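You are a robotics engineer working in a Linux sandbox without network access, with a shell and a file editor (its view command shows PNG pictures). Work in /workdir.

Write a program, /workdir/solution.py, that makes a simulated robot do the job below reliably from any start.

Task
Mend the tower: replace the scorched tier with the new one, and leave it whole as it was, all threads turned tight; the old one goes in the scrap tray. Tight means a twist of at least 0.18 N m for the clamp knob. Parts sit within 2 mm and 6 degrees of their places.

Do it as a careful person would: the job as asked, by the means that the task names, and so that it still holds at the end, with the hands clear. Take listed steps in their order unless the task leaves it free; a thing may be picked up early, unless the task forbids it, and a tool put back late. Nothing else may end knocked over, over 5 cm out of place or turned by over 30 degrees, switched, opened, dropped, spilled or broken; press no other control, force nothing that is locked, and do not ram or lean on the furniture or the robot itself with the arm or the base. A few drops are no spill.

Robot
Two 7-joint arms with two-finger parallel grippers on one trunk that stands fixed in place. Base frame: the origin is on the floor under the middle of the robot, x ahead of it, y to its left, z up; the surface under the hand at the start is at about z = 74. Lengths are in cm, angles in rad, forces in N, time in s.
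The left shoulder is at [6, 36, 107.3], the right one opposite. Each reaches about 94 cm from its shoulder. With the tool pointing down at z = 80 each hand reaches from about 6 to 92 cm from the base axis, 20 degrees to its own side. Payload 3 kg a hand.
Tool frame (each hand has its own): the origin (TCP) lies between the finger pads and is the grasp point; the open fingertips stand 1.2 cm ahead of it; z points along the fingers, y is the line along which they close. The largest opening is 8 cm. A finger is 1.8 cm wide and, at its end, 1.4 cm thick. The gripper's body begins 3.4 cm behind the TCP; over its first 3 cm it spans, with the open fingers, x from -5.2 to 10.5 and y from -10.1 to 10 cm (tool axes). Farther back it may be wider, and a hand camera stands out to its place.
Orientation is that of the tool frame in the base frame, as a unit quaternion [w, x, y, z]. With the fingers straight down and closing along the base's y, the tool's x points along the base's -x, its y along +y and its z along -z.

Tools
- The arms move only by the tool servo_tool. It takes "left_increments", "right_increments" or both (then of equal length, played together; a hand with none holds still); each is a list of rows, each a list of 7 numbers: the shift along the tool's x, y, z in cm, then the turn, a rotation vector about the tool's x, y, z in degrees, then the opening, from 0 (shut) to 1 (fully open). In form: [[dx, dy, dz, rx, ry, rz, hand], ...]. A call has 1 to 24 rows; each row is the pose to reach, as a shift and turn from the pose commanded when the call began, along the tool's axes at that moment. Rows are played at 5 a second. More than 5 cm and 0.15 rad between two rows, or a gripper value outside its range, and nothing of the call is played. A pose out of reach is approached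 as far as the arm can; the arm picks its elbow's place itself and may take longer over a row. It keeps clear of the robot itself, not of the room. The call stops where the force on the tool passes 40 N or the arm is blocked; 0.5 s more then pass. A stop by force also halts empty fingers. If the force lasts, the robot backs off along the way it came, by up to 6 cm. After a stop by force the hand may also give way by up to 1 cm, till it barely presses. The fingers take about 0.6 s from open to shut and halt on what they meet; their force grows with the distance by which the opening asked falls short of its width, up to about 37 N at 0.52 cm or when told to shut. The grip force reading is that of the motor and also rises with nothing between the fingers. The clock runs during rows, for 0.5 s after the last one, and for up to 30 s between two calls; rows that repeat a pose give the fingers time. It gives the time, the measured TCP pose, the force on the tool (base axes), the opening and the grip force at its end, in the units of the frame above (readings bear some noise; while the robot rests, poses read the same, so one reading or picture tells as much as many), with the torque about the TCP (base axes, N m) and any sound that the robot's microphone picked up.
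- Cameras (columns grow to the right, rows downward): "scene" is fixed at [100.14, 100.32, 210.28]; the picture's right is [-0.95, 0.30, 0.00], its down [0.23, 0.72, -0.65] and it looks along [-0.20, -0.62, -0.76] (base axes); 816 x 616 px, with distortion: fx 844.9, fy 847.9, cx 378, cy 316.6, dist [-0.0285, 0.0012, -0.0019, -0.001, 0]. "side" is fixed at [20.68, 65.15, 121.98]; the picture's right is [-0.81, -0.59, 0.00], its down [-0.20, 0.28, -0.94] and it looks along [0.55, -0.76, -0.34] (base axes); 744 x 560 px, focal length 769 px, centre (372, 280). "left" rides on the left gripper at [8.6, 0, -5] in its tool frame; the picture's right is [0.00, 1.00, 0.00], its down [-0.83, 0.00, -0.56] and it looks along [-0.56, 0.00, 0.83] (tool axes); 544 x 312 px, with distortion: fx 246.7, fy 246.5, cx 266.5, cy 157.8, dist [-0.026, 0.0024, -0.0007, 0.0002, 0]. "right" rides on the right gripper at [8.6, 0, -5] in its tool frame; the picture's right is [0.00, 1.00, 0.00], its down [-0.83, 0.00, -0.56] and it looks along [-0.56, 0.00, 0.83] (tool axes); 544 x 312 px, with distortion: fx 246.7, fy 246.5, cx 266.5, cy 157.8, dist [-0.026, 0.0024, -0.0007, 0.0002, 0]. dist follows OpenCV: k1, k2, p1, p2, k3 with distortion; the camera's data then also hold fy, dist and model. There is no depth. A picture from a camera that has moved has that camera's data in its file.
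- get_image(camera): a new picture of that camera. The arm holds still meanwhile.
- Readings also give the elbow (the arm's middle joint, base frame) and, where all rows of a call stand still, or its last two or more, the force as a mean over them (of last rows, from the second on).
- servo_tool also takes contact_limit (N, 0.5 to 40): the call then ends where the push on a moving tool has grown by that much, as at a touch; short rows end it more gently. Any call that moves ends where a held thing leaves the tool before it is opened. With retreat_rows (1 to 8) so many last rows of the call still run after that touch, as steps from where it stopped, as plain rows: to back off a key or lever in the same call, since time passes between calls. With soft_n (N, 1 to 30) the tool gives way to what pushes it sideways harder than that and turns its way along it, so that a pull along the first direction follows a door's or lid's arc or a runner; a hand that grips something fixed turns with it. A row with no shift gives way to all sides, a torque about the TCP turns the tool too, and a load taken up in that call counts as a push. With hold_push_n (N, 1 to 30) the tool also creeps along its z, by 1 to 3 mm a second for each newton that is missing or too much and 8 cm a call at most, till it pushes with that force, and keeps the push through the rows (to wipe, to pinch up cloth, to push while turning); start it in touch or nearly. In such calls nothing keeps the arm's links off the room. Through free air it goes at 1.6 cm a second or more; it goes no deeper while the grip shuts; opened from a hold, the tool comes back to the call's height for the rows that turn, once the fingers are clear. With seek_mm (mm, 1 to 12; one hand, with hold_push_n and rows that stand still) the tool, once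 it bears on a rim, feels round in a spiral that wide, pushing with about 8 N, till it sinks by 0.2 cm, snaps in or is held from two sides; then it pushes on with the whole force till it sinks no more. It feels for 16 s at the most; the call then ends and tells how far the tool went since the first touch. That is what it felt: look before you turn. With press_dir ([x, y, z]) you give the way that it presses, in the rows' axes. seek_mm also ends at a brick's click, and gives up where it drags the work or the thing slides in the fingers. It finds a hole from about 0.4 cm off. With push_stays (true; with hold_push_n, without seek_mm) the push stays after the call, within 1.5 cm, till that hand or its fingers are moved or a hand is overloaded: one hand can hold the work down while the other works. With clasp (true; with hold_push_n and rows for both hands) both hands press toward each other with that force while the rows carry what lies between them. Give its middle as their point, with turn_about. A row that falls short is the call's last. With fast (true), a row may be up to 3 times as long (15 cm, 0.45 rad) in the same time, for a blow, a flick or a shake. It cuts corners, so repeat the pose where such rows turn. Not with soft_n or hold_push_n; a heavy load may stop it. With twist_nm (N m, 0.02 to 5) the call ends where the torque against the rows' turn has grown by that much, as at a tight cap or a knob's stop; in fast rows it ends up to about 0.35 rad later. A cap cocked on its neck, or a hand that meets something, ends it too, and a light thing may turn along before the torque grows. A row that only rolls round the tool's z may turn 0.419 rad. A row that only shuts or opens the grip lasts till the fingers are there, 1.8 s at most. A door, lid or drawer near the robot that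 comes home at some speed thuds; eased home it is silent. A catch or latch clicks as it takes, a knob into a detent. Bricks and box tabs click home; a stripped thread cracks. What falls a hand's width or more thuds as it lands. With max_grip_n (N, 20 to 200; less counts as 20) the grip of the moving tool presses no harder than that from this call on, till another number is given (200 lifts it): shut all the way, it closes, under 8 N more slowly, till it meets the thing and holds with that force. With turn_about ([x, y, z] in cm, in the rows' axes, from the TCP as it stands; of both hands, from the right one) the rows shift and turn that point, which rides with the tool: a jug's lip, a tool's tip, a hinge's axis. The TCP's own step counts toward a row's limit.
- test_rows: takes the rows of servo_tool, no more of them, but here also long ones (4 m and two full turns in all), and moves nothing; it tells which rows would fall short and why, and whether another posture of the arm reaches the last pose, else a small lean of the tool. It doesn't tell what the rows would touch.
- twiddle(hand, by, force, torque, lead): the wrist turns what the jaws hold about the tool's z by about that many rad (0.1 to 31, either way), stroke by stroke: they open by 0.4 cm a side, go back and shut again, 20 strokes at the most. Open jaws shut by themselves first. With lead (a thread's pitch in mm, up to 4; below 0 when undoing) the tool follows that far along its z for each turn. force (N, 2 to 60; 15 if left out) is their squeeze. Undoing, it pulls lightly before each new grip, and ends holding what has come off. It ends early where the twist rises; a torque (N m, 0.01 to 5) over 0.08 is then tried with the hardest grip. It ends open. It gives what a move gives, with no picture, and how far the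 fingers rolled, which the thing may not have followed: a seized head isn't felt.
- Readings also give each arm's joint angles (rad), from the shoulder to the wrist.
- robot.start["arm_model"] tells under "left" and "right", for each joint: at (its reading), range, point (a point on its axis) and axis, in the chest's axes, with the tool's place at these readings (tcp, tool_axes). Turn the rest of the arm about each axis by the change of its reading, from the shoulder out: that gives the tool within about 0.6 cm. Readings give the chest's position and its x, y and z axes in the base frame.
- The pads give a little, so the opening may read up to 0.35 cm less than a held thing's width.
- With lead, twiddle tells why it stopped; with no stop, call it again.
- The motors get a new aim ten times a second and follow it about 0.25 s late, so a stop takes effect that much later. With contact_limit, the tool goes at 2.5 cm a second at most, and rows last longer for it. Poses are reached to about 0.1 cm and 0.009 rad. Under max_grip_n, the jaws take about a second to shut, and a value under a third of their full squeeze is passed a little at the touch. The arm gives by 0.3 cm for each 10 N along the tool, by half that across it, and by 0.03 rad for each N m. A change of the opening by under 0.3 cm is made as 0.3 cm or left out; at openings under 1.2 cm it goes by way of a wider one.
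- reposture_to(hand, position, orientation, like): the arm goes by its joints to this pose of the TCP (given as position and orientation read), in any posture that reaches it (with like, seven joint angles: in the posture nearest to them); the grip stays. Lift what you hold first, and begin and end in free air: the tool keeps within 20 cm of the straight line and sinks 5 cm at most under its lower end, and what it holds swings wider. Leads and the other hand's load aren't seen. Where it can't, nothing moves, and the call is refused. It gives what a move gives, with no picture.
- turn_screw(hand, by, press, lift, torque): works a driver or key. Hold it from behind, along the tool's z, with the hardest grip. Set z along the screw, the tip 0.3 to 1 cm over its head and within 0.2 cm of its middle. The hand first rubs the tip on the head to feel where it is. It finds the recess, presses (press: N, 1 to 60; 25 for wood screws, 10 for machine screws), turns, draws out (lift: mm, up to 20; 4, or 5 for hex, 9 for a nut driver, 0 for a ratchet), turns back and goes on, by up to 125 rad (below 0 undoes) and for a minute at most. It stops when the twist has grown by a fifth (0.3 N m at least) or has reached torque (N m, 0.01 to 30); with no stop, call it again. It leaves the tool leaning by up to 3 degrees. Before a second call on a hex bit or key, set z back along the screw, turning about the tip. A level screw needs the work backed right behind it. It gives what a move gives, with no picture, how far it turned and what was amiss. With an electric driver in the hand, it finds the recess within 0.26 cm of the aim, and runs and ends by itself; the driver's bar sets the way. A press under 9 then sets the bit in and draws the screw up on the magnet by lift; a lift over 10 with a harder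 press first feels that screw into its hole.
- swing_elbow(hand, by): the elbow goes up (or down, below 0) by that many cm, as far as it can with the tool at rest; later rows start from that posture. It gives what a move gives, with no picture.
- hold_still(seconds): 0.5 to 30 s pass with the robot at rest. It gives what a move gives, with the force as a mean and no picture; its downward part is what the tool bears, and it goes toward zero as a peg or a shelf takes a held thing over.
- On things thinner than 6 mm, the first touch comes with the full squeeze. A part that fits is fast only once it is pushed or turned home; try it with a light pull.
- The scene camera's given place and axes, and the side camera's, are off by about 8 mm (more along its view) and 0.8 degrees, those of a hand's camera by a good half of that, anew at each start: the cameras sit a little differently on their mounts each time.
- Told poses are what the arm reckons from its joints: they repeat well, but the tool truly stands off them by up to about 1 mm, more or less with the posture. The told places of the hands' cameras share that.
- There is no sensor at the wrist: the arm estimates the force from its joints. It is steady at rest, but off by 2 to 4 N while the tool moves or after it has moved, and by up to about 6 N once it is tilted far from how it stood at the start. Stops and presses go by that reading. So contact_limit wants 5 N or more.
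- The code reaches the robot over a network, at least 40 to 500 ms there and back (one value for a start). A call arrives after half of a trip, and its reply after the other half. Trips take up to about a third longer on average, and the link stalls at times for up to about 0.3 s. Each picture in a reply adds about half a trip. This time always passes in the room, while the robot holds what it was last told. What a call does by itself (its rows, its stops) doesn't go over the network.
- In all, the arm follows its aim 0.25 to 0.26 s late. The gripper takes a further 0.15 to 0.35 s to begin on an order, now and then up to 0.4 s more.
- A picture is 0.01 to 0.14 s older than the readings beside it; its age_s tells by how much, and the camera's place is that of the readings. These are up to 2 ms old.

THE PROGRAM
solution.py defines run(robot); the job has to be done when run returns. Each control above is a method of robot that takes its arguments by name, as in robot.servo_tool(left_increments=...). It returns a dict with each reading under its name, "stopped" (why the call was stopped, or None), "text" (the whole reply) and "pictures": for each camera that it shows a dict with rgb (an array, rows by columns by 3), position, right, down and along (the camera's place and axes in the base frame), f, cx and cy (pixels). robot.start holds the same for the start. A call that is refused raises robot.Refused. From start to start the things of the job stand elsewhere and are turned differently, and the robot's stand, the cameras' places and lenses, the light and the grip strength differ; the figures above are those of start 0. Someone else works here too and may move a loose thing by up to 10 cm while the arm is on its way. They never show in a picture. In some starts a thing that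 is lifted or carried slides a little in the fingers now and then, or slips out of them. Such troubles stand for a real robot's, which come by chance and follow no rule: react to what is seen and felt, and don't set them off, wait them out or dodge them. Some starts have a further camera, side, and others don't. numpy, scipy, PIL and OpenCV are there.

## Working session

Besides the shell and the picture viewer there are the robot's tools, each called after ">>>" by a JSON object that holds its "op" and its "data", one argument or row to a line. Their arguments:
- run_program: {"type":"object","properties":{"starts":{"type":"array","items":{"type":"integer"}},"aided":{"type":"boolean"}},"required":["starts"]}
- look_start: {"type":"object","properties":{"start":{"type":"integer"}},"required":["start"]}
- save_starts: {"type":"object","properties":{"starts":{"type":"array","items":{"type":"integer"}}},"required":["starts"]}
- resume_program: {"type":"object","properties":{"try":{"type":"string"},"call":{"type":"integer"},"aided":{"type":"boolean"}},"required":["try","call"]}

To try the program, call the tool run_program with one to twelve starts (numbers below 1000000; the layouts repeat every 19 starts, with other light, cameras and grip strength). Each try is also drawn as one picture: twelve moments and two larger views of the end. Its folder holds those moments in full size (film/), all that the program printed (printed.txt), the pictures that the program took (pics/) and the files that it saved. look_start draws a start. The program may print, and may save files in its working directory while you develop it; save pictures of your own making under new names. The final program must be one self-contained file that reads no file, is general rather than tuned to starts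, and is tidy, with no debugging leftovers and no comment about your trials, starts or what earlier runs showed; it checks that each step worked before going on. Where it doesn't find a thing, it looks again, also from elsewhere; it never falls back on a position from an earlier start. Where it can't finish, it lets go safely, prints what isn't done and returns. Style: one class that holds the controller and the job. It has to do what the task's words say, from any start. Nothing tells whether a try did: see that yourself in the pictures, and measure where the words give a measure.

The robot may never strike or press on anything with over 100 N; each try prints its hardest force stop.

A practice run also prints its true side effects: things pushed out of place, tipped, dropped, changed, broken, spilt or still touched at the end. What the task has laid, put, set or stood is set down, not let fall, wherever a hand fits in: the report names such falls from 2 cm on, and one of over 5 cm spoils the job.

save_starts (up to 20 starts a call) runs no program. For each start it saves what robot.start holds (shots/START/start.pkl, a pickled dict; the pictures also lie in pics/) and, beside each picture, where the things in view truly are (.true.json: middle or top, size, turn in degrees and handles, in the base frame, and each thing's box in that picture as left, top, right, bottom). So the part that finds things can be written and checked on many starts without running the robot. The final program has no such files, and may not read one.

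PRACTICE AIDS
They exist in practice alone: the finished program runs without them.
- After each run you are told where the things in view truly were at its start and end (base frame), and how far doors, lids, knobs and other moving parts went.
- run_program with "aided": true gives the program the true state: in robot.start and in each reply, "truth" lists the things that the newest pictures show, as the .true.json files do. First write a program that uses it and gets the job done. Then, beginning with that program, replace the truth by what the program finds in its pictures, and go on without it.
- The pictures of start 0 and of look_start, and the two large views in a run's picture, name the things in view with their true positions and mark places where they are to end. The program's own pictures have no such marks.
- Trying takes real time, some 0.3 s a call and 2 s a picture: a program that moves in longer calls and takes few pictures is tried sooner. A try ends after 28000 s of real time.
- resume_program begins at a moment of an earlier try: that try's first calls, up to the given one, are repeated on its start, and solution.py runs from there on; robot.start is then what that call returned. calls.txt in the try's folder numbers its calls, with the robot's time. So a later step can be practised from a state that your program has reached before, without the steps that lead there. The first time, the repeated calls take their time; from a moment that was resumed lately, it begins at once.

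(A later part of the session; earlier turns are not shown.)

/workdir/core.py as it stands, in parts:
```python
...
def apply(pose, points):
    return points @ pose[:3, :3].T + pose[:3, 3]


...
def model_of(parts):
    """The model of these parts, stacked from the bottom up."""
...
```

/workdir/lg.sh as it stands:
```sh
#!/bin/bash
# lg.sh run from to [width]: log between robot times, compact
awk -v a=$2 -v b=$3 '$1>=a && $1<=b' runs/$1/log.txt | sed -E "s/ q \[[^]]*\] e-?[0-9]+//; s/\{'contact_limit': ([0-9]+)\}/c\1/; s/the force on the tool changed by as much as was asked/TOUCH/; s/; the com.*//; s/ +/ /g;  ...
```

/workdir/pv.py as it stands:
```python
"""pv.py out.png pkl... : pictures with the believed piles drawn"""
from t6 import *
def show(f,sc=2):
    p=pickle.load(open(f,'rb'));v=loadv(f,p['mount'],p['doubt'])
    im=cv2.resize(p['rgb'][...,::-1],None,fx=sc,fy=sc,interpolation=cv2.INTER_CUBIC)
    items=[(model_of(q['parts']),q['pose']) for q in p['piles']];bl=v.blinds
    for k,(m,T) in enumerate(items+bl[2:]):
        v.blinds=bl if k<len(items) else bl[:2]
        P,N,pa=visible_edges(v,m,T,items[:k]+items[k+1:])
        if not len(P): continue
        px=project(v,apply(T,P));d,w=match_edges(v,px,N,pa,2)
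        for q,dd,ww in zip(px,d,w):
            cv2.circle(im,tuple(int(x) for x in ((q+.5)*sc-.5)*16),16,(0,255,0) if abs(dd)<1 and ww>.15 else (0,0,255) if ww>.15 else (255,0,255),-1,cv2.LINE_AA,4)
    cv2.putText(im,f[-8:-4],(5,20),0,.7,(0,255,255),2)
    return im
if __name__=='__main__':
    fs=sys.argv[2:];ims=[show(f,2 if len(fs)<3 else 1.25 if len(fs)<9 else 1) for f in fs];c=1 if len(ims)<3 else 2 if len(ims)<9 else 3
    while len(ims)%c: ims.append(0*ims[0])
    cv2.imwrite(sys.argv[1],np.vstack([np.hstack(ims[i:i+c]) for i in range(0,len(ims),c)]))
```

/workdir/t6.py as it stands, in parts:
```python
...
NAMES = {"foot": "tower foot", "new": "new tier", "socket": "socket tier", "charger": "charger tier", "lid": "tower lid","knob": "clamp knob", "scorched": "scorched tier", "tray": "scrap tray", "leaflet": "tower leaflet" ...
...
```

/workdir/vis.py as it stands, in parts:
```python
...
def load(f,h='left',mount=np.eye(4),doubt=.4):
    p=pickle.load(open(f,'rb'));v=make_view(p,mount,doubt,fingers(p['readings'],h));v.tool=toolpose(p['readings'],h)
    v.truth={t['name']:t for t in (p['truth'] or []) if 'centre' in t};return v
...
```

>>> {"op": "run_program", "data": {
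  "starts": [21,22,24,25,26,28,29,30,33,34,35,37],
  "aided": true
}}

```text
start 21: the program ran to its end; ended at 674 s after 333 calls; force stops 0; side effects: none; picture: runs/019_start21/film.png
truly, at the start (base frame, cm): tower foot middle [67.3, 11.0, 81.0], turned -87.0 degrees; new tier middle [76.2, -3.9, 76.0], turned 36.0 degrees; socket tier middle [67.3, 11.0, 81.6], turned -87.0 degrees; charger tier middle [67.3, 11.0, 84.6], turned -87.0 degrees; tower lid middle [67.3, 11.0, 86.2], turned -87.0 degrees; clamp knob middle [67.3, 11.0, 88.1], turned -87.0 degrees; scorched tier middle [67.3, 11.0, 78.0], turned -87.0 degrees; scrap tray top [79.5, -21.0, 74.4], turned -90.0 degrees; scrap tray middle [79.5, -21.0, 75.2], turned -90.0 degrees; thin pin middle [67.0, 56.0, 77.7], turned -90.0 degrees
truly, at the end (base frame, cm): tower foot middle [66.8, 10.2, 81.0], turned -84.0 degrees; new tier middle [66.7, 10.2, 78.0], turned -83.0 degrees; socket tier middle [66.8, 10.2, 81.6], turned -83.0 degrees; charger tier middle [57.4, -4.1, 75.5], turned 85.0 degrees; tower lid middle [73.8, 20.2, 75.9], turned 98.0 degrees; clamp knob middle [76.0, 24.0, 75.2], turned 55.0 degrees; scorched tier middle [79.6, -20.9, 76.4], turned -90.0 degrees; scrap tray top [79.5, -21.0, 74.4], turned -90.0 degrees
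Trying anew: the socket is no longer where it was.
Trying anew: the lid is no longer where it was.
Trying anew: the charger cannot be made out.
Trying anew: the charger cannot be made out.
Trying anew: the charger cannot be made out.
Trying anew: the charger cannot be made out.
Trying anew: the charger cannot be made out.
Trying anew: the charger cannot be made out.
Trying anew: the charger cannot be made out.
Trying anew: the charger cannot be made out.
Trying anew: the charger cannot be made out.
Trying anew: the charger cannot be made out.
Trying anew: the charger cannot be made out.
Trying anew: the charger is no longer where it was.
Trying anew: the charger is no longer where it was.
Trying anew: the charger is no longer where it was.
Trying anew: the charger is no longer where it was.
Not done.
robot 674 s, real 1068 s, calls 333

start 22: the program ran to its end; ended at 571 s after 204 calls; force stops 0; side effects: none; picture: runs/019_start22/film.png
truly, at the start (base frame, cm): tower foot middle [55.1, 0.6, 81.0], turned -121.0 degrees; new tier middle [49.8, -16.3, 76.0], turned -125.0 degrees; socket tier middle [55.1, 0.6, 81.6], turned -121.0 degrees; charger tier middle [55.1, 0.6, 84.6], turned -121.0 degrees; tower lid middle [55.1, 0.6, 86.2], turned -121.0 degrees; clamp knob middle [55.1, 0.6, 88.1], turned -121.0 degrees; scorched tier middle [55.1, 0.6, 78.0], turned -121.0 degrees; scrap tray top [69.5, -26.0, 74.4], turned -90.0 degrees; scrap tray middle [69.5, -26.0, 75.2], turned -90.0 degrees
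truly, at the end (base frame, cm): tower foot middle [54.9, 0.8, 81.0], turned -121.0 degrees; new tier middle [55.0, 0.8, 78.0], turned -120.0 degrees; socket tier middle [55.0, 0.7, 81.6], turned -120.0 degrees; charger tier middle [55.0, 0.7, 84.6], turned -119.0 degrees; tower lid middle [55.0, 0.8, 86.2], turned -119.0 degrees; clamp knob middle [54.9, 0.8, 88.1], turned -53.0 degrees; scorched tier middle [69.6, -26.0, 76.4], turned -90.0 degrees; scrap tray top [69.5, -26.0, 74.4], turned -90.0 degrees; thin pin middle [57.0, 51.0, 77.7], turned -90.0 degrees
Trying anew: the foot has been moved.
Done.
robot 571 s, real 1140 s, calls 204

start 24: the program ran to its end; ended at 550 s after 229 calls; force stops 0; side effects: none; picture: runs/019_start24/film.png
truly, at the start (base frame, cm): tower foot middle [65.4, 2.2, 81.0], turned -102.0 degrees; new tier middle [62.5, -11.3, 76.0], turned -139.0 degrees; socket tier middle [65.4, 2.2, 81.6], turned -102.0 degrees; charger tier middle [65.4, 2.2, 84.6], turned -102.0 degrees; tower lid middle [65.4, 2.2, 86.2], turned -102.0 degrees; clamp knob middle [65.4, 2.2, 88.1], turned -102.0 degrees; scorched tier middle [65.4, 2.2, 78.0], turned -102.0 degrees; scrap tray top [79.5, -16.0, 74.4], turned -90.0 degrees
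truly, at the end (base frame, cm): tower foot middle [65.6, 2.4, 81.0], turned -99.0 degrees; new tier middle [65.6, 2.4, 78.0], turned 170.0 degrees; socket tier middle [65.6, 2.4, 81.6], turned -100.0 degrees; charger tier middle [65.7, 2.4, 84.6], turned -100.0 degrees; tower lid middle [65.6, 2.4, 86.2], turned -99.0 degrees; clamp knob middle [65.6, 2.4, 88.1], turned 11.0 degrees; scorched tier middle [79.6, -15.9, 76.4], turned 90.0 degrees; scrap tray top [79.5, -16.0, 74.4], turned -90.0 degrees
Trying anew: the tray cannot be made out.
Trying anew: the tray cannot be made out.
Trying anew: the tray cannot be made out.
Done.
robot 550 s, real 1197 s, calls 229

start 25: the program ran to its end; ended at 446 s after 190 calls; force stops 0; side effects: none; picture: runs/019_start25/film.png
truly, at the start (base frame, cm): tower foot middle [54.5, 11.4, 81.0], turned -70.0 degrees; new tier middle [70.6, 5.9, 76.0], turned 92.0 degrees; socket tier middle [54.5, 11.4, 81.6], turned -70.0 degrees; charger tier middle [54.5, 11.4, 84.6], turned -70.0 degrees; tower lid middle [54.5, 11.4, 86.2], turned -70.0 degrees; clamp knob middle [54.5, 11.4, 88.1], turned -70.0 degrees; scorched tier middle [54.5, 11.4, 78.0], turned -70.0 degrees; scrap tray top [74.5, -16.0, 74.4], turned -90.0 degrees; scrap tray middle [74.5, -16.0, 75.2], turned -90.0 degrees; thin pin middle [62.0, 61.0, 77.7], turned -90.0 degrees
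truly, at the end (base frame, cm): tower foot middle [54.3, 10.9, 81.0], turned -71.0 degrees; new tier middle [54.3, 11.0, 78.0], turned 109.0 degrees; socket tier middle [54.3, 11.0, 81.6], turned -71.0 degrees; charger tier middle [54.3, 11.0, 84.6], turned -71.0 degrees; tower lid middle [54.3, 11.0, 86.2], turned -71.0 degrees; clamp knob middle [54.3, 10.9, 88.1], turned -13.0 degrees; scorched tier middle [74.4, -16.0, 76.4], turned -90.0 degrees; scrap tray top [74.5, -16.0, 74.4], turned -90.0 degrees
Done.
robot 446 s, real 934 s, calls 190

start 26: the program ran to its end; ended at 511 s after 199 calls; force stops 0; side effects: none; picture: runs/019_start26/film.png
truly, at the start (base frame, cm): tower foot middle [66.2, 12.4, 81.0], turned -168.0 degrees; new tier middle [69.2, -17.7, 76.0], turned 173.0 degrees; socket tier middle [66.2, 12.4, 81.6], turned -168.0 degrees; charger tier middle [66.2, 12.4, 84.6], turned -168.0 degrees; tower lid middle [66.2, 12.4, 86.2], turned -168.0 degrees; clamp knob middle [66.2, 12.4, 88.1], turned -168.0 degrees; scorched tier middle [66.2, 12.4, 78.0], turned -168.0 degrees; scrap tray top [81.8, -11.9, 74.4], turned 83.0 degrees; scrap tray middle [81.8, -11.9, 75.2], turned 83.0 degrees; thin pin middle [72.0, 56.0, 77.7], turned -90.0 degrees; thin pin middle [72.0, 59.0, 77.7], turned -90.0 degrees
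truly, at the end (base frame, cm): tower foot middle [66.3, 13.5, 81.0], turned -164.0 degrees; new tier middle [66.4, 13.5, 78.0], turned -164.0 degrees; socket tier middle [66.4, 13.4, 81.6], turned -164.0 degrees; charger tier middle [66.4, 13.4, 84.6], turned -164.0 degrees; tower lid middle [66.4, 13.4, 86.2], turned -164.0 degrees; clamp knob middle [66.3, 13.5, 88.1], turned -78.0 degrees; scorched tier middle [81.8, -11.9, 76.4], turned 174.0 degrees; scrap tray top [81.8, -11.9, 74.4], turned 83.0 degrees
Trying anew: the new has been moved.
Done.
robot 511 s, real 992 s, calls 199

start 28: the program ran to its end; ended at 507 s after 202 calls; force stops 0; side effects: none; picture: runs/019_start28/film.png
truly, at the start (base frame, cm): tower foot middle [57.7, 13.4, 81.0], turned -129.0 degrees; new tier middle [43.0, 2.7, 76.0], turned 171.0 degrees; socket tier middle [57.7, 13.4, 81.6], turned -129.0 degrees; charger tier middle [57.7, 13.4, 84.6], turned -129.0 degrees; tower lid middle [57.7, 13.4, 86.2], turned -129.0 degrees; clamp knob middle [57.7, 13.4, 88.1], turned -129.0 degrees; scorched tier middle [57.7, 13.4, 78.0], turned -129.0 degrees; scrap tray top [65.0, -13.5, 74.4], turned -130.0 degrees; scrap tray middle [65.0, -13.5, 75.2], turned -130.0 degrees; thin pin middle [57.0, 61.0, 77.7], turned -90.0 degrees; thin pin middle [57.0, 64.0, 77.7], turned -90.0 degrees
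truly, at the end (base frame, cm): tower foot middle [57.7, 13.3, 81.0], turned -129.0 degrees; new tier middle [57.7, 13.3, 78.0], turned 140.0 degrees; socket tier middle [57.7, 13.3, 81.6], turned -130.0 degrees; charger tier middle [57.7, 13.3, 84.6], turned -130.0 degrees; tower lid middle [57.7, 13.3, 86.2], turned -130.0 degrees; clamp knob middle [57.7, 13.3, 88.1], turned -38.0 degrees; scorched tier middle [65.0, -13.5, 76.4], turned -130.0 degrees; scrap tray top [65.0, -13.5, 74.4], turned -130.0 degrees
Trying anew: the new has been moved.
Done.
robot 506 s, real 962 s, calls 202

start 29: the program ran to its end; ended at 445 s after 206 calls; force stops 0; side effects: none; picture: runs/019_start29/film.png
truly, at the start (base frame, cm): tower foot middle [63.2, 11.1, 81.0], turned -49.0 degrees; new tier middle [62.4, -8.9, 76.0], turned -133.0 degrees; socket tier middle [63.2, 11.1, 81.6], turned -49.0 degrees; charger tier middle [63.2, 11.1, 84.6], turned -49.0 degrees; tower lid middle [63.2, 11.1, 86.2], turned -49.0 degrees; clamp knob middle [63.2, 11.1, 88.1], turned -49.0 degrees; scorched tier middle [63.2, 11.1, 78.0], turned -49.0 degrees; scrap tray top [74.5, -16.0, 74.4], turned -90.0 degrees; scrap tray middle [74.5, -16.0, 75.2], turned -90.0 degrees
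truly, at the end (base frame, cm): tower foot middle [63.2, 10.6, 81.0], turned -48.0 degrees; new tier middle [63.1, 10.6, 78.0], turned -138.0 degrees; socket tier middle [63.2, 10.6, 81.6], turned -48.0 degrees; charger tier middle [63.1, 10.6, 84.6], turned -48.0 degrees; tower lid middle [63.1, 10.6, 86.2], turned -48.0 degrees; clamp knob middle [63.2, 10.6, 88.1], turned 26.0 degrees; scorched tier middle [74.4, -16.1, 76.4], turned -91.0 degrees; scrap tray top [74.5, -16.0, 74.4], turned -90.0 degrees
Trying anew: the scorched has been moved.
Trying anew: the scorched part slipped out of the right hand.
Done.
robot 445 s, real 972 s, calls 206

start 30: the program ran to its end; ended at 494 s after 206 calls; force stops 0; side effects: none; picture: runs/019_start30/film.png
truly, at the start (base frame, cm): tower foot middle [62.6, 11.9, 81.0], turned -77.0 degrees; new tier middle [70.8, -2.4, 76.0], turned -94.0 degrees; socket tier middle [62.6, 11.9, 81.6], turned -77.0 degrees; charger tier middle [62.6, 11.9, 84.6], turned -77.0 degrees; tower lid middle [62.6, 11.9, 86.2], turned -77.0 degrees; clamp knob middle [62.6, 11.9, 88.1], turned -77.0 degrees; scorched tier middle [62.6, 11.9, 78.0], turned -77.0 degrees; scrap tray top [79.5, -16.0, 74.4], turned -90.0 degrees; scrap tray middle [79.5, -16.0, 75.2], turned -90.0 degrees; thin pin middle [67.0, 61.0, 77.7], turned -90.0 degrees
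truly, at the end (base frame, cm): tower foot middle [62.4, 11.9, 81.0], turned -78.0 degrees; new tier middle [62.4, 12.0, 78.0], turned -78.0 degrees; socket tier middle [62.4, 12.0, 81.6], turned -77.0 degrees; charger tier middle [62.4, 12.0, 84.6], turned -76.0 degrees; tower lid middle [62.5, 12.0, 86.2], turned -76.0 degrees; clamp knob middle [62.4, 11.9, 88.1], turned 11.0 degrees; scorched tier middle [79.5, -16.0, 76.4], turned -90.0 degrees; scrap tray top [79.5, -16.0, 74.4], turned -90.0 degrees
Trying anew: the tray is no longer where it was.
Done.
robot 494 s, real 999 s, calls 206

start 33: the program ran to its end; ended at 452 s after 191 calls; force stops 0; side effects: none; picture: runs/019_start33/film.png
truly, at the start (base frame, cm): tower foot middle [61.2, 14.1, 81.0], turned -126.0 degrees; new tier middle [57.4, -9.1, 76.0], turned 48.0 degrees; socket tier middle [61.2, 14.1, 81.6], turned -126.0 degrees; charger tier middle [61.2, 14.1, 84.6], turned -126.0 degrees; tower lid middle [61.2, 14.1, 86.2], turned -126.0 degrees; clamp knob middle [61.2, 14.1, 88.1], turned -126.0 degrees; scorched tier middle [61.2, 14.1, 78.0], turned -126.0 degrees; scrap tray top [69.5, -16.0, 74.4], turned -90.0 degrees; scrap tray middle [69.5, -16.0, 75.2], turned -90.0 degrees; thin pin middle [57.0, 61.0, 77.7], turned -90.0 degrees; thin pin middle [57.0, 64.0, 77.7], turned -90.0 degrees; clamp ring middle [68.5, 58.8, 75.0], turned -90.0 degrees; thick earth pin middle [57.0, 67.0, 77.7], turned -90.0 degrees; cable seal middle [68.5, 64.0, 75.3], turned -90.0 degrees; thin pin middle [57.0, 70.0, 77.7], turned -90.0 degrees; pin holder middle [57.0, 67.0, 75.4], turned -90.0 degrees
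truly, at the end (base frame, cm): tower foot middle [60.8, 14.4, 81.0], turned -130.0 degrees; new tier middle [60.9, 14.4, 78.0], turned 50.0 degrees; socket tier middle [60.9, 14.4, 81.6], turned -130.0 degrees; charger tier middle [60.9, 14.3, 84.6], turned -130.0 degrees; tower lid middle [60.9, 14.3, 86.2], turned -131.0 degrees; clamp knob middle [60.8, 14.4, 88.1], turned -31.0 degrees; scorched tier middle [69.5, -16.0, 76.4], turned 180.0 degrees; scrap tray top [69.5, -16.0, 74.4], turned -90.0 degrees
Done.
robot 452 s, real 1055 s, calls 191

start 34: the program ran to its end; ended at 408 s after 184 calls; force stops 0; side effects: none; picture: runs/019_start34/film.png
truly, at the start (base frame, cm): tower foot middle [69.6, 17.2, 81.0], turned -50.0 degrees; new tier middle [63.0, 4.0, 76.0], turned 84.0 degrees; socket tier middle [69.6, 17.2, 81.6], turned -50.0 degrees; charger tier middle [69.6, 17.2, 84.6], turned -50.0 degrees; tower lid middle [69.6, 17.2, 86.2], turned -50.0 degrees; clamp knob middle [69.6, 17.2, 88.1], turned -50.0 degrees; scorched tier middle [69.6, 17.2, 78.0], turned -50.0 degrees; scrap tray top [74.5, -16.0, 74.4], turned -90.0 degrees; scrap tray middle [74.5, -16.0, 75.2], turned -90.0 degrees; tower leaflet middle [95.4, -1.1, 87.3], turned -96.0 degrees; thin pin middle [62.0, 61.0, 77.7], turned -90.0 degrees
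truly, at the end (base frame, cm): tower foot middle [69.4, 17.3, 81.0], turned -56.0 degrees; new tier middle [69.4, 17.2, 78.0], turned 33.0 degrees; socket tier middle [69.4, 17.2, 81.6], turned -57.0 degrees; charger tier middle [69.4, 17.2, 84.6], turned -57.0 degrees; tower lid middle [69.4, 17.2, 86.2], turned -56.0 degrees; clamp knob middle [69.4, 17.3, 88.1], turned 33.0 degrees; scorched tier middle [74.4, -16.0, 76.4], turned -90.0 degrees; scrap tray top [74.5, -16.0, 74.4], turned -90.0 degrees
Done.
robot 408 s, real 881 s, calls 184

start 35: the program ran to its end; ended at 436 s after 203 calls; force stops 0; side effects: none; picture: runs/019_start35/film.png
truly, at the start (base frame, cm): tower foot middle [72.1, 7.1, 81.0], turned -56.0 degrees; new tier middle [65.2, -15.4, 76.0], turned 15.0 degrees; socket tier middle [72.1, 7.1, 81.6], turned -56.0 degrees; charger tier middle [72.1, 7.1, 84.6], turned -56.0 degrees; tower lid middle [72.1, 7.1, 86.2], turned -56.0 degrees; clamp knob middle [72.1, 7.1, 88.1], turned -56.0 degrees; scorched tier middle [72.1, 7.1, 78.0], turned -56.0 degrees; scrap tray top [79.5, -21.0, 74.4], turned -90.0 degrees
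truly, at the end (base frame, cm): tower foot middle [72.0, 7.8, 81.0], turned -58.0 degrees; new tier middle [72.0, 7.7, 78.0], turned 32.0 degrees; socket tier middle [72.0, 7.7, 81.6], turned -58.0 degrees; charger tier middle [72.0, 7.7, 84.6], turned -58.0 degrees; tower lid middle [72.0, 7.7, 86.2], turned -58.0 degrees; clamp knob middle [72.0, 7.8, 88.1], turned -8.0 degrees; scorched tier middle [79.5, -21.0, 76.4], turned -90.0 degrees; scrap tray top [79.5, -21.0, 74.4], turned -90.0 degrees
Trying anew: the tray is no longer where it was.
Trying anew: the scorched has been moved.
Done.
robot 436 s, real 889 s, calls 203

start 37: the program ran to its end; ended at 620 s after 254 calls; force stops 0; side effects: none; picture: runs/019_start37/film.png
truly, at the start (base frame, cm): tower foot middle [65.2, 3.6, 81.0], turned -151.0 degrees; new tier middle [77.5, -21.3, 76.0], turned -98.0 degrees; socket tier middle [65.2, 3.6, 81.6], turned -151.0 degrees; charger tier middle [65.2, 3.6, 84.6], turned -151.0 degrees; tower lid middle [65.2, 3.6, 86.2], turned -151.0 degrees; clamp knob middle [65.2, 3.6, 88.1], turned -151.0 degrees; scorched tier middle [65.2, 3.6, 78.0], turned -151.0 degrees; scrap tray top [83.8, -6.0, 74.4], turned 177.0 degrees; thin pin middle [72.0, 51.0, 77.7], turned -90.0 degrees; thin pin middle [72.0, 54.0, 77.7], turned -90.0 degrees; thick earth pin middle [72.0, 57.0, 77.7], turned -90.0 degrees; thin pin middle [72.0, 60.0, 77.7], turned -90.0 degrees; pin holder middle [72.0, 57.0, 75.4], turned -90.0 degrees; clamp ring middle [83.5, 48.8, 75.0], turned -90.0 degrees
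truly, at the end (base frame, cm): tower foot middle [65.3, 3.6, 81.0], turned -151.0 degrees; new tier middle [77.5, -21.3, 76.0], turned -98.0 degrees; socket tier middle [51.8, 14.9, 76.0], turned -150.0 degrees; charger tier middle [51.8, 14.9, 79.0], turned -150.0 degrees; tower lid middle [51.8, 14.9, 80.6], turned -149.0 degrees; clamp knob middle [72.9, 14.9, 75.2], turned -8.0 degrees; scorched tier middle [65.3, 3.6, 78.0], turned -150.0 degrees; scrap tray top [83.8, -6.0, 74.4], turned 177.0 degrees
Trying anew: the tray is no longer where it was.
Trying anew: the tray is no longer where it was.
Trying anew: the tray is no longer where it was.
Trying anew: the tray is no longer where it was.
Trying anew: the tray is no longer where it was.
Trying anew: the tray is no longer where it was.
Trying anew: the tray is no longer where it was.
Trying anew: the tray is no longer where it was.
Trying anew: the tray is no longer where it was.
Trying anew: the tray is no longer where it was.
Trying anew: the tray is no longer where it was.
Trying anew: the tray is no longer where it was.
Trying anew: the tray is no longer where it was.
Trying anew: the tray is no longer where it was.
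Trying anew: the tray is no longer where it was.
Trying anew: the tray is no longer where it was.
Trying anew: the tray is no longer where it was.
Not done.
robot 620 s, real 852 s, calls 254
```

```bash
cd /workdir; for r in runs/019_*; do echo "== $r"; grep -E "TRUTH|MISHAP|SLID|left the tool|blocked" $r/log.txt | sed -E 's/ +/ /g; s/\[ /[/g' | cut -c1-220 | head -14; done
```

```text
== runs/019_start21
 158 TRUTH charger tier [58.2, 0.0, 79.4] -> [57.6, -1.7, 76.8] 81.0 117 hands [44.08, 42.15, 118.0] [58.06, -1.25, 76.69]
 160 TRUTH charger tier [57.6, -1.7, 76.8] -> [57.4, -4.1, 75.5] 85.0 180 hands [44.1, 42.14, 117.99] [58.03, -10.35, 81.94]
 181 MISHAP the socket is no longer where it was
 309 MISHAP the lid is no longer where it was
 408 MISHAP the charger cannot be made out
 426 MISHAP the charger cannot be made out
 439 MISHAP the charger cannot be made out
 459 MISHAP the charger cannot be made out
 482 MISHAP the charger cannot be made out
 502 MISHAP the charger cannot be made out
 519 MISHAP the charger cannot be made out
 538 MISHAP the charger cannot be made out
 560 MISHAP the charger cannot be made out
 577 MISHAP the charger cannot be made out
== runs/019_start22
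 512 MISHAP the foot has been moved
== runs/019_start24
 212 MISHAP the tray cannot be made out
 235 MISHAP the tray cannot be made out
 259 MISHAP the tray cannot be made out
== runs/019_start25
== runs/019_start26
 251 TRUTH new tier [69.2, -17.7, 76.0] -> [69.3, -25.0, 76.0] -177.0 0 hands [64.35, -17.06, 78.91] [52.07, -32.97, 116.09]
 251 MISHAP the new has been moved
== runs/019_start28
 265 TRUTH new tier [43.0, 2.7, 76.0] -> [46.3, 0.8, 76.0] 166.0 0 hands [42.28, -2.14, 78.95] [51.97, -32.82, 116.09]
 265 MISHAP the new has been moved
== runs/019_start29
 182 TRUTH scorched tier [58.1, -21.1, 76.0] -> [52.5, -28.9, 76.0] -88.0 0 hands [44.01, 41.99, 118.03] [58.11, -21.23, 81.19]
 182 MISHAP the scorched has been moved
 195 #91 servo r 4 [52.41, -29.01, 79.79] F [0.4, -0.1, -1.1] T0.10 o 4.36 q [0.2, 0.3, -0.0, 2.5, 0.0, 0.3, 0.1] e-33 the held thing left the tool; the commanded pose is now the 
 195 MISHAP the scorched part slipped out of the right hand
== runs/019_start30
 224 MISHAP the tray is no longer where it was
== runs/019_start33
== runs/019_start34
== runs/019_start35
 122 MISHAP the tray is no longer where it was
 207 TRUTH scorched tier [54.9, -12.0, 76.0] -> [49.3, -6.5, 76.0] -62.0 0 hands [43.98, 42.07, 117.82] [54.96, -11.99, 81.2]
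 207 MISHAP the scorched has been moved
== runs/019_start37
 163 MISHAP the tray is no longer where it was
 196 MISHAP the tray is no longer where it was
 228 MISHAP the tray is no longer where it was
 256 MISHAP the tray is no longer where it was
 288 MISHAP the tray is no longer where it was
 314 MISHAP the tray is no longer where it was
 340 MISHAP the tray is no longer where it was
 366 MISHAP the tray is no longer where it was
 391 MISHAP the tray is no longer where it was
 422 MISHAP the tray is no longer where it was
 445 MISHAP the tray is no longer where it was
 484 MISHAP the tray is no longer where it was
 510 MISHAP the tray is no longer where it was
 536 MISHAP the tray is no longer where it was
```

View /workdir/runs/019_start21/film.png

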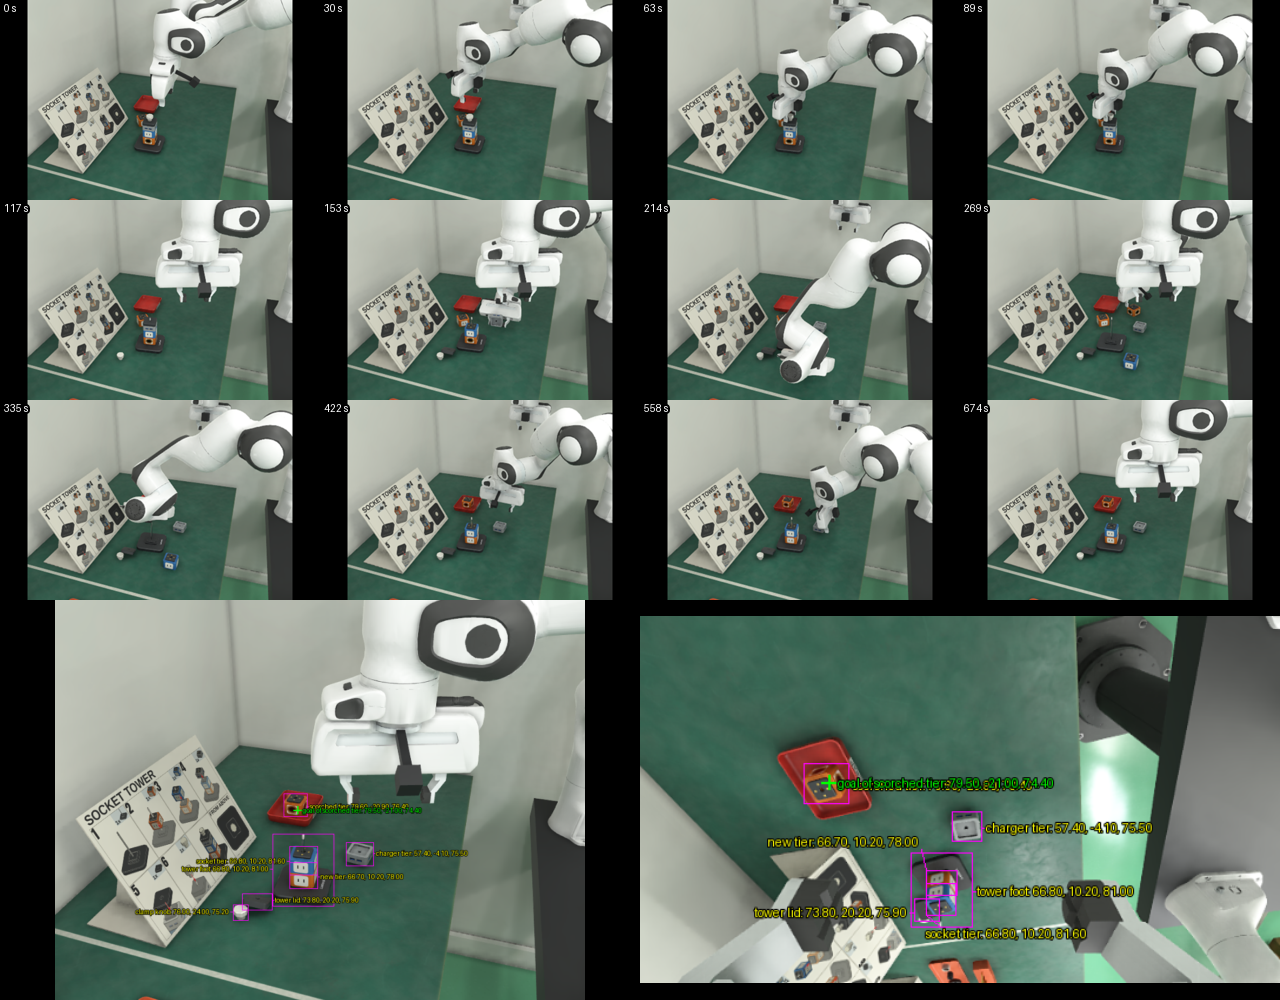

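```bash
cd /workdir && ./lg.sh 019_start21 125 183 260
```

```text
 126 #39 r 16 [62.63, 11.68, 92.34] F [0.6, 1.2, 1.6] T0.32 o 8.0 
 126 look v012 [63. 12. 92. -97. 90.] | foot [-0.1 0.14 -0. ] y1 n324 s0.93 e1.18
 131 #41 r 16 [65.73, 6.92, 92.43] F [-1.4, 1.2, 1.5] T0.09 o 8.0 
 131 look v013 [66. 7. 92. 162. 90.] | foot [-0.1 0.14 -0. ] y1 n346 s0.90 e1.18; tray [-0.79 0.17 -0. ] y-0 n83 s0.89 e1.46; new [-0.09 0.31 0.05] y1 n170 s0.91 e1.31; knob [-0.06 0.13 0. ] y-45 n38 s0.97 e1.46
 131 calibrated [0.08 0.38 -0.11] [-0.29 -0.09 -0.38] foot [-0.11 0.17 -0. ] y1
 137 #43 r 14 [68.8, 0.82, 87.56] F [0.8, 1.2, 0.8] T0.52 o 8.0 
 137 look v014 [69. 1. 88. 99. 30.] | foot [-0.07 0.25 0. ] y1 n358 s0.86 e0.14*; new [-0.09 0.31 0.05] y1 n22 s0.95 e0.42; knob [-0.06 0.13 0. ] y-45 n38 s0.87 e0.26
 139 #45 r 4 [67.87, 6.12, 84.5] F [0.3, 1.3, 0.0] T0.48 o 8.0 
 139 look v015 [68. 6. 84. 99. 30.] | foot [-0.08 0.23 0.01] y1 n282 s0.91 e0.12*; knob [-0.06 0.13 0. ] y-45 n37 s0.95 e0.22
 143 #47 r 2 c12 [67.37, 10.0, 82.32] F [0.0, 2.0, 0.7] T0.40 o 8.0 
 145 #48 r 1 [67.34, 10.01, 82.32] F [0.4, 1.9, 0.5] T0.36 o 5.38 
 148 #49 r 10 [67.32, 9.99, 92.0] F [-0.6, 1.8, -0.4] T0.34 o 5.38 
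 148 look v016 [67. 10. 92. 99. 30.] | HOLD n40 s0.15 d[-0.42 -0.01 0.34] r[-0.2 1.3 -0.8] sock [-0.16 0.21 9.74] y1
 148 plan ('socket', 'charger', 'lid') right (30, 2.7) from 99 to spot [58. 0.] 90
 153 #51 r 10 [57.97, -1.31, 79.25] F [0.8, 1.8, 0.7] T0.38 o 5.29 
 153 look v017 [58. -1. 79. 90. 30.] | HOLD n39 s0.36 d[-0.22 -0. -0.53] r[0. -4.9 -1.1] sock [-8.93 -10.27 -3.01] y-6; foot [0.32 1.03 0.01] y3 n318 s0.57 e0.14
 155 #53 r 2 [58.09, -1.24, 77.68] F [-0.1, 1.3, 0.5] T0.38 o 5.29 
 157 #54 r 4 c7 [58.06, -1.24, 76.67] F [-0.3, 2.2, 0.2] T0.37 o 5.29 
 157 lowered gap -0.05 sock [-8.84 -10.21 -5.6 ] y-6
 158 TRUTH charger tier [58.2, 0.0, 79.4] -> [57.6, -1.7, 76.8] 81.0 117 hands [44.08, 42.15, 118.0] [58.06, -1.25, 76.69]
 158 #55 r 1 [58.06, -1.25, 76.69] F [-0.1, 2.0, 0.9] T0.39 o 7.11 
 160 TRUTH charger tier [57.6, -1.7, 76.8] -> [57.4, -4.1, 75.5] 85.0 180 hands [44.1, 42.14, 117.99] [58.03, -10.35, 81.94]
 160 #56 r 6 [58.03, -10.35, 81.94] F [0.7, 1.8, 0.6] T0.23 o 7.11 
 160 look v018 [58. -10. 82. 90. 30.] | foot [-0.01 0.28 0.01] y1 n207 s0.85 e0.18*; new [-0.05 0.29 0.05] y0 n114 s0.84 e0.17*; sock [-8.9 -10.2 -5.55] y-6 n186 s0.30 e0.19
 160 plan ('scorched',) left (30, 2.7) from -83 to spot [49. 15.] -90
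 167 #58 r 24 [52.48, -31.1, 114.03] F [-1.0, 1.0, 0.8] T0.31 o 7.11 
 168 #59 r 1 [52.37, -31.64, 114.49] F [-1.2, 1.5, 1.2] T0.13 o 7.11 
 170 #60 repos r 0 [52.35, -31.61, 114.52] F [-0.4, 0.7, 0.2] T0.16 o 7.11 
 171 #61 r 2 [52.07, -32.98, 115.99] F [-0.3, 1.0, 0.0] T0.04 o 7.11 
 172 #62 l 1 [44.09, 42.15, 118.0] F [-2.2, 0.0, -0.5] T0.00 o 7.98 
 178 #63 l 24 [63.27, 22.9, 88.81] F [-3.9, -1.7, 0.4] T0.41 o 7.98 
 179 #64 l 3 [65.19, 20.78, 84.84] F [-4.6, -1.8, -0.5] T0.49 o 7.98 
 180 #65 repos l 0 [65.19, 20.77, 84.83] F [-4.8, -2.0, -1.1] T0.44 o 7.98 
 181 #66 l 1 [65.54, 20.54, 83.96] F [-3.5, -1.1, 1.4] T0.43 o 7.98 
 181 look v019 [66. 21. 84. -83. 30.] | foot [-0.01 0.28 0.01] y1 n333 s0.48 e0.14; new [-0.05 0.29 0.05] y0 n126 s0.84 e0.23; sock [-8.9 -10.2 -5.55] y-6 n186 s0.24 e0.24
 181 MISHAP the socket is no longer where it was
 181 identify ['foot [-0.01 0.28 0.01] y1 e0.5', 'tray [-0.79 0.17 -0. ] y-0 e1.4', 'new [-0.05 0.29 0.05] y0 e0.2', 'leaf [0.02 -0.27 -0.05] y-0 e0.3', 'knob [-0.16 0.13 0. ] y-45 e0.2'] missing [('charger', 'lid')]
 181 identify ['foot [-0.01 0.28 0.01] y1 e0.5', 'tray [-0.79 0.17 -0. ] y-0 e1.4', 'new [-0.05 0.29 0.05] y0 e0.2', 'leaf [0.02 -0.27 -0.05] y-0 e0.3', 'knob [-0.16 0.13 0. ] y-45 e0.2'] missing [('charger', 'lid')]
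```

```bash
cd /workdir && ./lg.sh 019_start29 176 215 260
```

```text
 177 #77 r 11 [58.14, -21.21, 88.08] F [0.4, -1.1, 0.2] T-0.09 o 7.99 
 177 look v023 [58. -21. 88. 141. 90.] | tray [-0.12 -0.18 -0. ] y-0 n139 s0.93 e1.26; new [0.09 -0.18 0.05] y0 n229 s0.85 e1.21; scor [0.04 -0.1 0.05] y0 n164 s0.91 e1.20
 177 calibrated [0.01 -0.06 0.59] [0.31 -0.16 -0.1 ] scor [0.01 -0.17 0.05] y1
 180 #79 r 7 [58.08, -21.23, 87.26] F [-0.5, 2.0, -0.9] T0.14 o 7.99 
 180 look v024 [58. -21. 87. -180. 90.] | foot [0. -0.08 -0. ] y-0 n24 s1.00 e0.35; tray [-0.12 -0.18 -0. ] y-0 n133 s0.83 e0.23; new [-0.08 -0.23 0.05] y1 n202 s0.92 e0.17*; scor [-0. -0.16 0.05] y1 n195 s0.93 e0.13*
 182 TRUTH scorched tier [58.1, -21.1, 76.0] -> [52.5, -28.9, 76.0] -88.0 0 hands [44.01, 41.99, 118.03] [58.11, -21.23, 81.19]
 182 #81 r 4 [58.11, -21.23, 81.19] F [0.1, 2.5, 1.3] T0.08 o 7.99 
 182 look v025 [58. -21. 81. -179. 90.] | tray [-0.12 -0.18 -0. ] y-0 n40 s0.40 e0.47; new [-0.05 -0.16 0.05] y1 n165 s0.87 e0.17*; scor [0.03 -0.16 0.05] y1 n206 s0.00 e0.29*
 182 MISHAP the scorched has been moved
 185 #83 r 6 [58.09, -21.24, 91.67] F [-1.4, 0.8, -0.7] T0.18 o 7.99 
 185 plan ('scorched',) right (90, 2.7) from -177 to tray [74.38 -16.18] 180
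 186 #84 r 4 [52.49, -29.09, 87.19] F [-1.4, 1.8, 0.3] T0.26 o 7.99 
 186 look v026 [52. -29. 87. -178. 90.] | tray [-0.12 -0.18 -0. ] y-0 n22 s0.95 e0.83; new [-0.05 -0.16 0.05] y1 n210 s0.98 e0.22; scor [-0.02 -0.16 0.05] y1 n195 s0.92 e0.13*
 188 #86 r 4 [52.47, -29.03, 81.25] F [-1.6, 0.5, -0.8] T0.17 o 7.99 
 188 look v027 [52. -29. 81. -177. 90.] | tray [-0.12 -0.18 -0. ] y-0 n17 s0.59 e1.69; new [-0.05 -0.16 0.05] y1 n64 s0.92 e0.29; scor [-0.02 -0.17 0.05] y1 n209 s0.81 e0.12*
 191 #88 r 2 c12 [52.56, -29.12, 76.63] F [-0.1, 1.0, -0.8] T0.25 o 7.99 
 192 #89 r 1 c12 [52.43, -29.05, 76.77] F [0.6, 0.5, -1.8] T0.17 o 7.99 
 193 #90 r 1 [52.42, -29.05, 76.77] F [0.4, 0.0, -2.5] T0.10 o 5.38 
 195 #91 r 4 [52.41, -29.01, 79.79] F [0.4, -0.1, -1.1] T0.10 o 4.36 the held thing left the tool
 195 MISHAP the scorched part slipped out of the right hand
 196 #92 r 1 [52.41, -29.01, 79.79] F [0.3, -0.1, -0.9] T0.10 o 6.17 
 198 #93 r 6 [52.43, -29.03, 90.23] F [0.5, 2.9, -1.7] T0.02 o 6.17 
 198 identify ['foot [0. -0.08 -0. ] y-0 e0.2', 'tray [-0.12 -0.18 -0. ] y-0 e0.2', 'new [-0.05 -0.16 0.05] y1 e0.2', 'leaf [0.13 -0.08 -0.05] y-0 e0.2', 'knob [-0.11 -0.11 -0. ] y19 e0.2', 'sock [-0.01 -0.03 0.05] y0 e0.2', 'scor [-0. -0.17 0.05] y0 e0.1'] mi
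 198 plan ('scorched',) right (90, 2.7) from -178 to tray [74.38 -16.18] 180
 200 #95 r 1 [52.44, -29.03, 90.27] F [0.5, 3.2, -1.4] T0.05 o 7.99 
 201 #96 r 1 [52.47, -29.0, 87.26] F [0.1, 1.5, 0.1] T0.11 o 7.99 
 201 look v029 [52. -29. 87. -178. 90.] | tray [-0.12 -0.18 -0. ] y-0 n23 s0.87 e0.87; new [-0.05 -0.16 0.05] y1 n209 s0.97 e0.22; scor [-0.02 -0.16 0.05] y0 n195 s0.91 e0.13*
 203 #98 r 4 [52.54, -29.09, 81.15] F [-0.8, 1.1, 0.1] T0.08 o 7.99 
 203 look v030 [53. -29. 81. -178. 90.] | tray [-0.12 -0.18 -0. ] y-0 n15 s1.00 e1.67; new [-0.05 -0.16 0.05] y1 n61 s0.93 e0.29; scor [-0. -0.16 0.05] y0 n207 s0.85 e0.12*
 205 #100 r 2 c12 [52.45, -29.06, 76.69] F [0.2, 1.6, -0.2] T0.06 o 7.99 
 206 #101 r 1 c12 [52.52, -29.02, 76.7] F [-0.1, 2.4, -0.9] T0.13 o 7.99 
 208 #102 r 1 [52.52, -29.03, 76.72] F [0.3, 2.3, -1.1] T0.15 o 5.38 
 209 #103 r 4 [52.51, -29.05, 79.7] F [0.2, -1.4, -2.3] T-0.08 o 5.38 
 209 look v031 [53. -29. 80. -178. 90.] | HOLD n102 s0.90 d[-0.04 -0.05 -0.03] r[-0.1 -2.4 0.2] scor [-0.01 -0.05 0.03] y0; new [-0.05 -0.16 0.05] y1 n34 s0.97 e0.34
 209 plan ('scorched',) right (90, 2.7) from -178 to tray [74.38 -16.18] 180
 213 #105 r 13 [79.37, -20.76, 82.64] F [-1.3, 1.1, -0.8] T0.15 o 5.38 
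 213 look v032 [79. -21. 83. 180. 90.] | HOLD n102 s0.89 d[-0.06 -0.06 -0.05] r[-0.2 -2.5 0.1] scor [-0.05 -0.16 -0.03] y1; tray [-0.15 -0.18 -0. ] y0 n65 s0.71 e0.15*
 215 #107 r 4 [74.39, -16.2, 81.11] F [-0.7, 0.6, -0.3] T-0.09 o 5.38 
 215 look v033 [74. -16. 81. 179. 90.] | HOLD n102 s0.90 d[-0.05 -0.05 -0.08] r[-0.2 -2.7 0. ] scor [-0.03 -0.1 0.04] y0; tray [0.02 -0.21 -0.02] y0 n102 s0.74 e0.12*
```

```bash
cd /workdir && python3 pv.py v/a.png runs/019_start21/v015.pkl runs/019_start21/v016.pkl runs/019_start21/v017.pkl runs/019_start21/v018.pkl; ls runs/019_start21/film runs/019_start21 | head -40; cat runs/019_start21/calls.txt | sed -n 44,56p | cut -c1-200
```

```text
runs/019_start21:
calls.txt
film
film.png
log.txt
pics
printed.txt
solution.py
v001.pkl
v002.pkl
v003.pkl
v004.pkl
v005.pkl
v006.pkl
v007.pkl
v008.pkl
v009.pkl
v010.pkl
v011.pkl
v012.pkl
v013.pkl
v014.pkl
v015.pkl
v016.pkl
v017.pkl
v018.pkl
v019.pkl
v020.pkl
v021.pkl
v022.pkl
v023.pkl
v024.pkl
v025.pkl
v026.pkl
v027.pkl
v028.pkl
v029.pkl
v030.pkl
v031.pkl
v032.pkl
44 137.0 s get_image
45 139.4 s servo_tool
46 139.6 s get_image
47 142.9 s servo_tool
48 145.0 s servo_tool
49 148.2 s servo_tool
50 148.4 s get_image
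51 152.7 s servo_tool
52 152.8 s get_image
53 155.4 s servo_tool
54 157.0 s servo_tool
55 158.1 s servo_tool
56 160.0 s servo_tool
```

View /workdir/v/a.png

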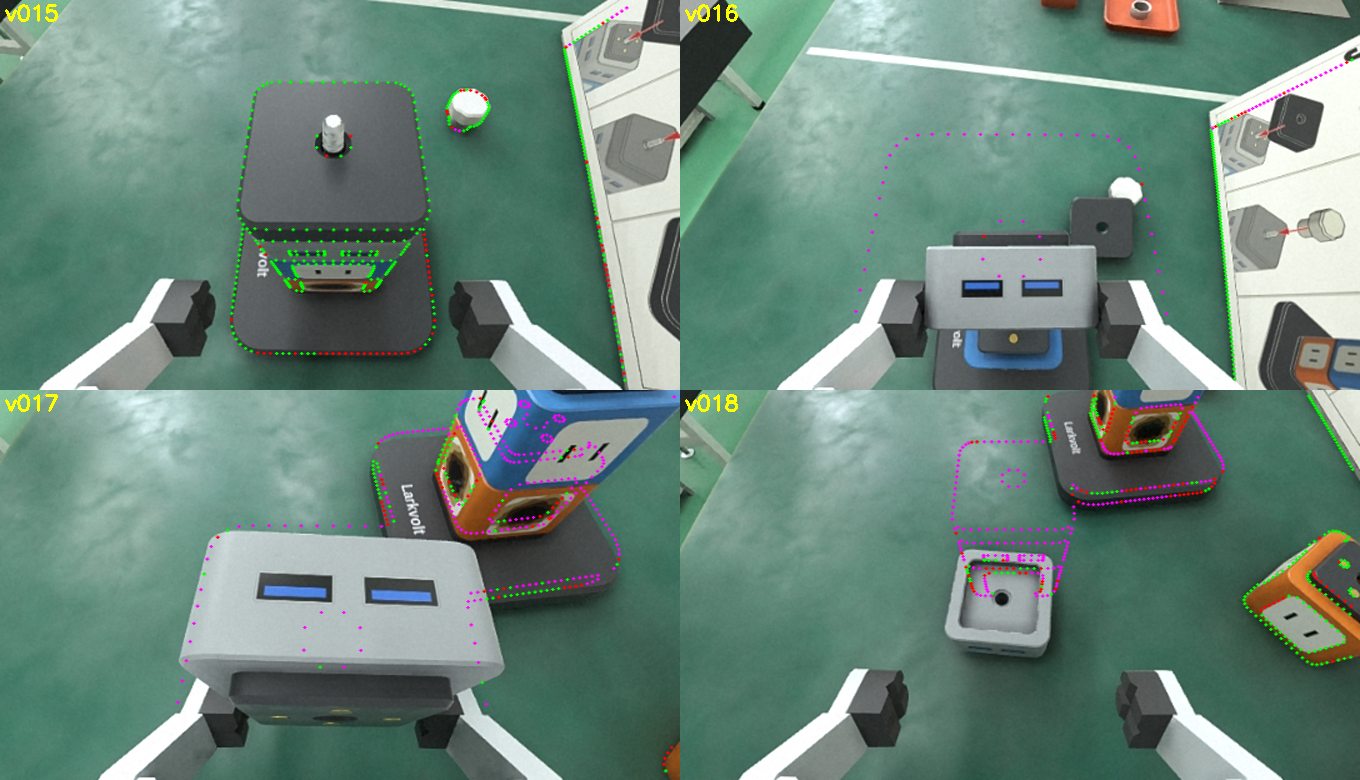

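```bash
cd /workdir && cat > hs.py <<'E'
"""hold errors against the truth, in tool axes, per carry"""
import sys,glob
from t6 import *
for r in sorted(sum([glob.glob('runs/'+a) for a in sys.argv[1:]],[])):
    out=[];cur=None
    for f in sorted(glob.glob(r+'/v*.pkl')):
        p=pickle.load(open(f,'rb'))
        if not p['load']: cur=None;continue
        t=p['truth'].get(NAMES[p['load'][0]])
        c=apply(np.linalg.inv(p['tool']),np.array(t['centre']))
        if cur is None: cur=[p['load'][0],f[-7:-4],c,[]];out.append(cur)
        cur[3].append((np.linalg.norm(c-cur[2]),t['tilt'],np.linalg.norm(c-apply(p['hold'],model_of(p['load'][:1]).centre))))
    print(r[5:],' '.join('%s%s:%.2f/%d/%.2f'%(n[:3],v,*np.max(d,0)) for n,v,c,d in out))
E
python3 hs.py '018*' '019*'
```

```text
018_start1 kno011:0.06/1/0.11 soc016:0.11/0/0.10 sco021:0.07/0/0.13 sco029:0.13/0/0.09 new035:0.12/0/0.09 soc041:0.09/0/0.12 kno047:0.07/1/0.09
018_start13 kno008:0.15/0/0.12 soc013:0.14/0/0.15 sco018:0.04/0/0.36 sco030:0.10/0/0.11 new036:0.25/1/0.39 soc042:0.15/1/0.18 kno048:0.10/4/0.94
018_start4 kno008:0.04/0/0.12 soc013:0.04/0/0.09 sco018:0.06/0/0.13 sco026:0.09/0/0.10 new033:0.13/1/0.14 soc039:0.11/1/0.09 kno045:0.08/0/0.18
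018_start8 kno008:0.14/1/0.14 soc016:0.10/1/0.16 sco021:0.12/0/0.08 sco026:0.13/0/0.22 new032:0.11/1/0.11 soc038:0.11/0/0.15 kno044:0.13/1/0.16
019_start21 kno008:0.03/0/0.11 soc016:18.74/0/13.94 soc024:0.05/0/0.04 sco029:0.07/1/0.08 sco034:0.13/1/0.20 new040:0.17/60/0.16 soc051:0.11/0/0.07
019_start22 kno008:0.07/0/0.09 soc016:0.12/0/0.16 sco021:0.08/0/0.17 sco026:0.14/1/0.17 new034:0.10/0/0.08 soc040:0.12/1/0.22 kno046:0.14/0/0.15
019_start24 kno008:0.07/0/0.14 soc013:0.07/1/0.15 sco018:0.09/0/0.12 sco026:0.16/20/0.16 new050:0.08/0/0.12 soc056:0.08/0/0.13 kno062:0.08/0/0.21
019_start25 kno008:0.09/0/0.18 soc013:0.08/0/0.28 sco018:0.05/1/0.12 sco026:0.07/0/0.08 new032:0.06/0/0.12 soc038:0.07/0/0.20 kno044:0.07/0/0.11
019_start26 kno008:0.07/1/0.23 soc013:0.07/0/0.13 sco018:0.11/1/0.14 sco026:0.09/0/0.10 new034:0.10/1/0.14 soc041:0.12/1/0.14 kno047:0.12/0/0.17
019_start28 kno009:0.08/0/0.17 soc017:0.03/0/0.14 sco022:0.10/0/0.10 sco027:0.08/0/0.07 new035:0.08/0/0.05 soc042:0.11/0/0.16 kno048:0.07/0/0.08
019_start29 kno008:0.06/0/0.06 soc013:0.09/0/0.12 sco018:0.15/0/0.16 sco031:0.13/0/0.17 new037:0.08/1/0.09 soc043:0.08/0/0.08 kno049:0.11/0/0.15
019_start30 kno008:0.04/0/0.08 soc016:0.06/0/0.25 sco021:0.04/0/0.07 sco026:0.15/1/0.09 new041:0.07/0/0.23 soc047:0.11/0/0.28 kno053:0.06/0/0.12
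019_start33 kno008:0.09/1/0.11 soc013:0.05/0/0.04 sco018:0.06/0/0.06 sco026:0.11/0/0.12 new032:0.07/0/0.11 soc038:0.08/0/0.13 kno044:0.10/2/0.24
019_start34 kno008:0.08/0/0.14 soc013:0.08/0/0.06 sco018:0.08/1/0.07 sco026:0.11/1/0.09 new032:0.09/1/0.13 soc038:0.10/0/0.05 kno044:0.09/0/0.12
019_start35 kno009:0.07/0/0.12 soc017:0.06/0/0.14 sco022:0.04/1/0.18 sco032:0.05/1/0.11 new038:0.08/1/0.16 soc044:0.08/0/0.21 kno050:0.07/1/0.13
019_start37 kno008:0.10/1/0.11 soc013:0.11/1/0.31
```

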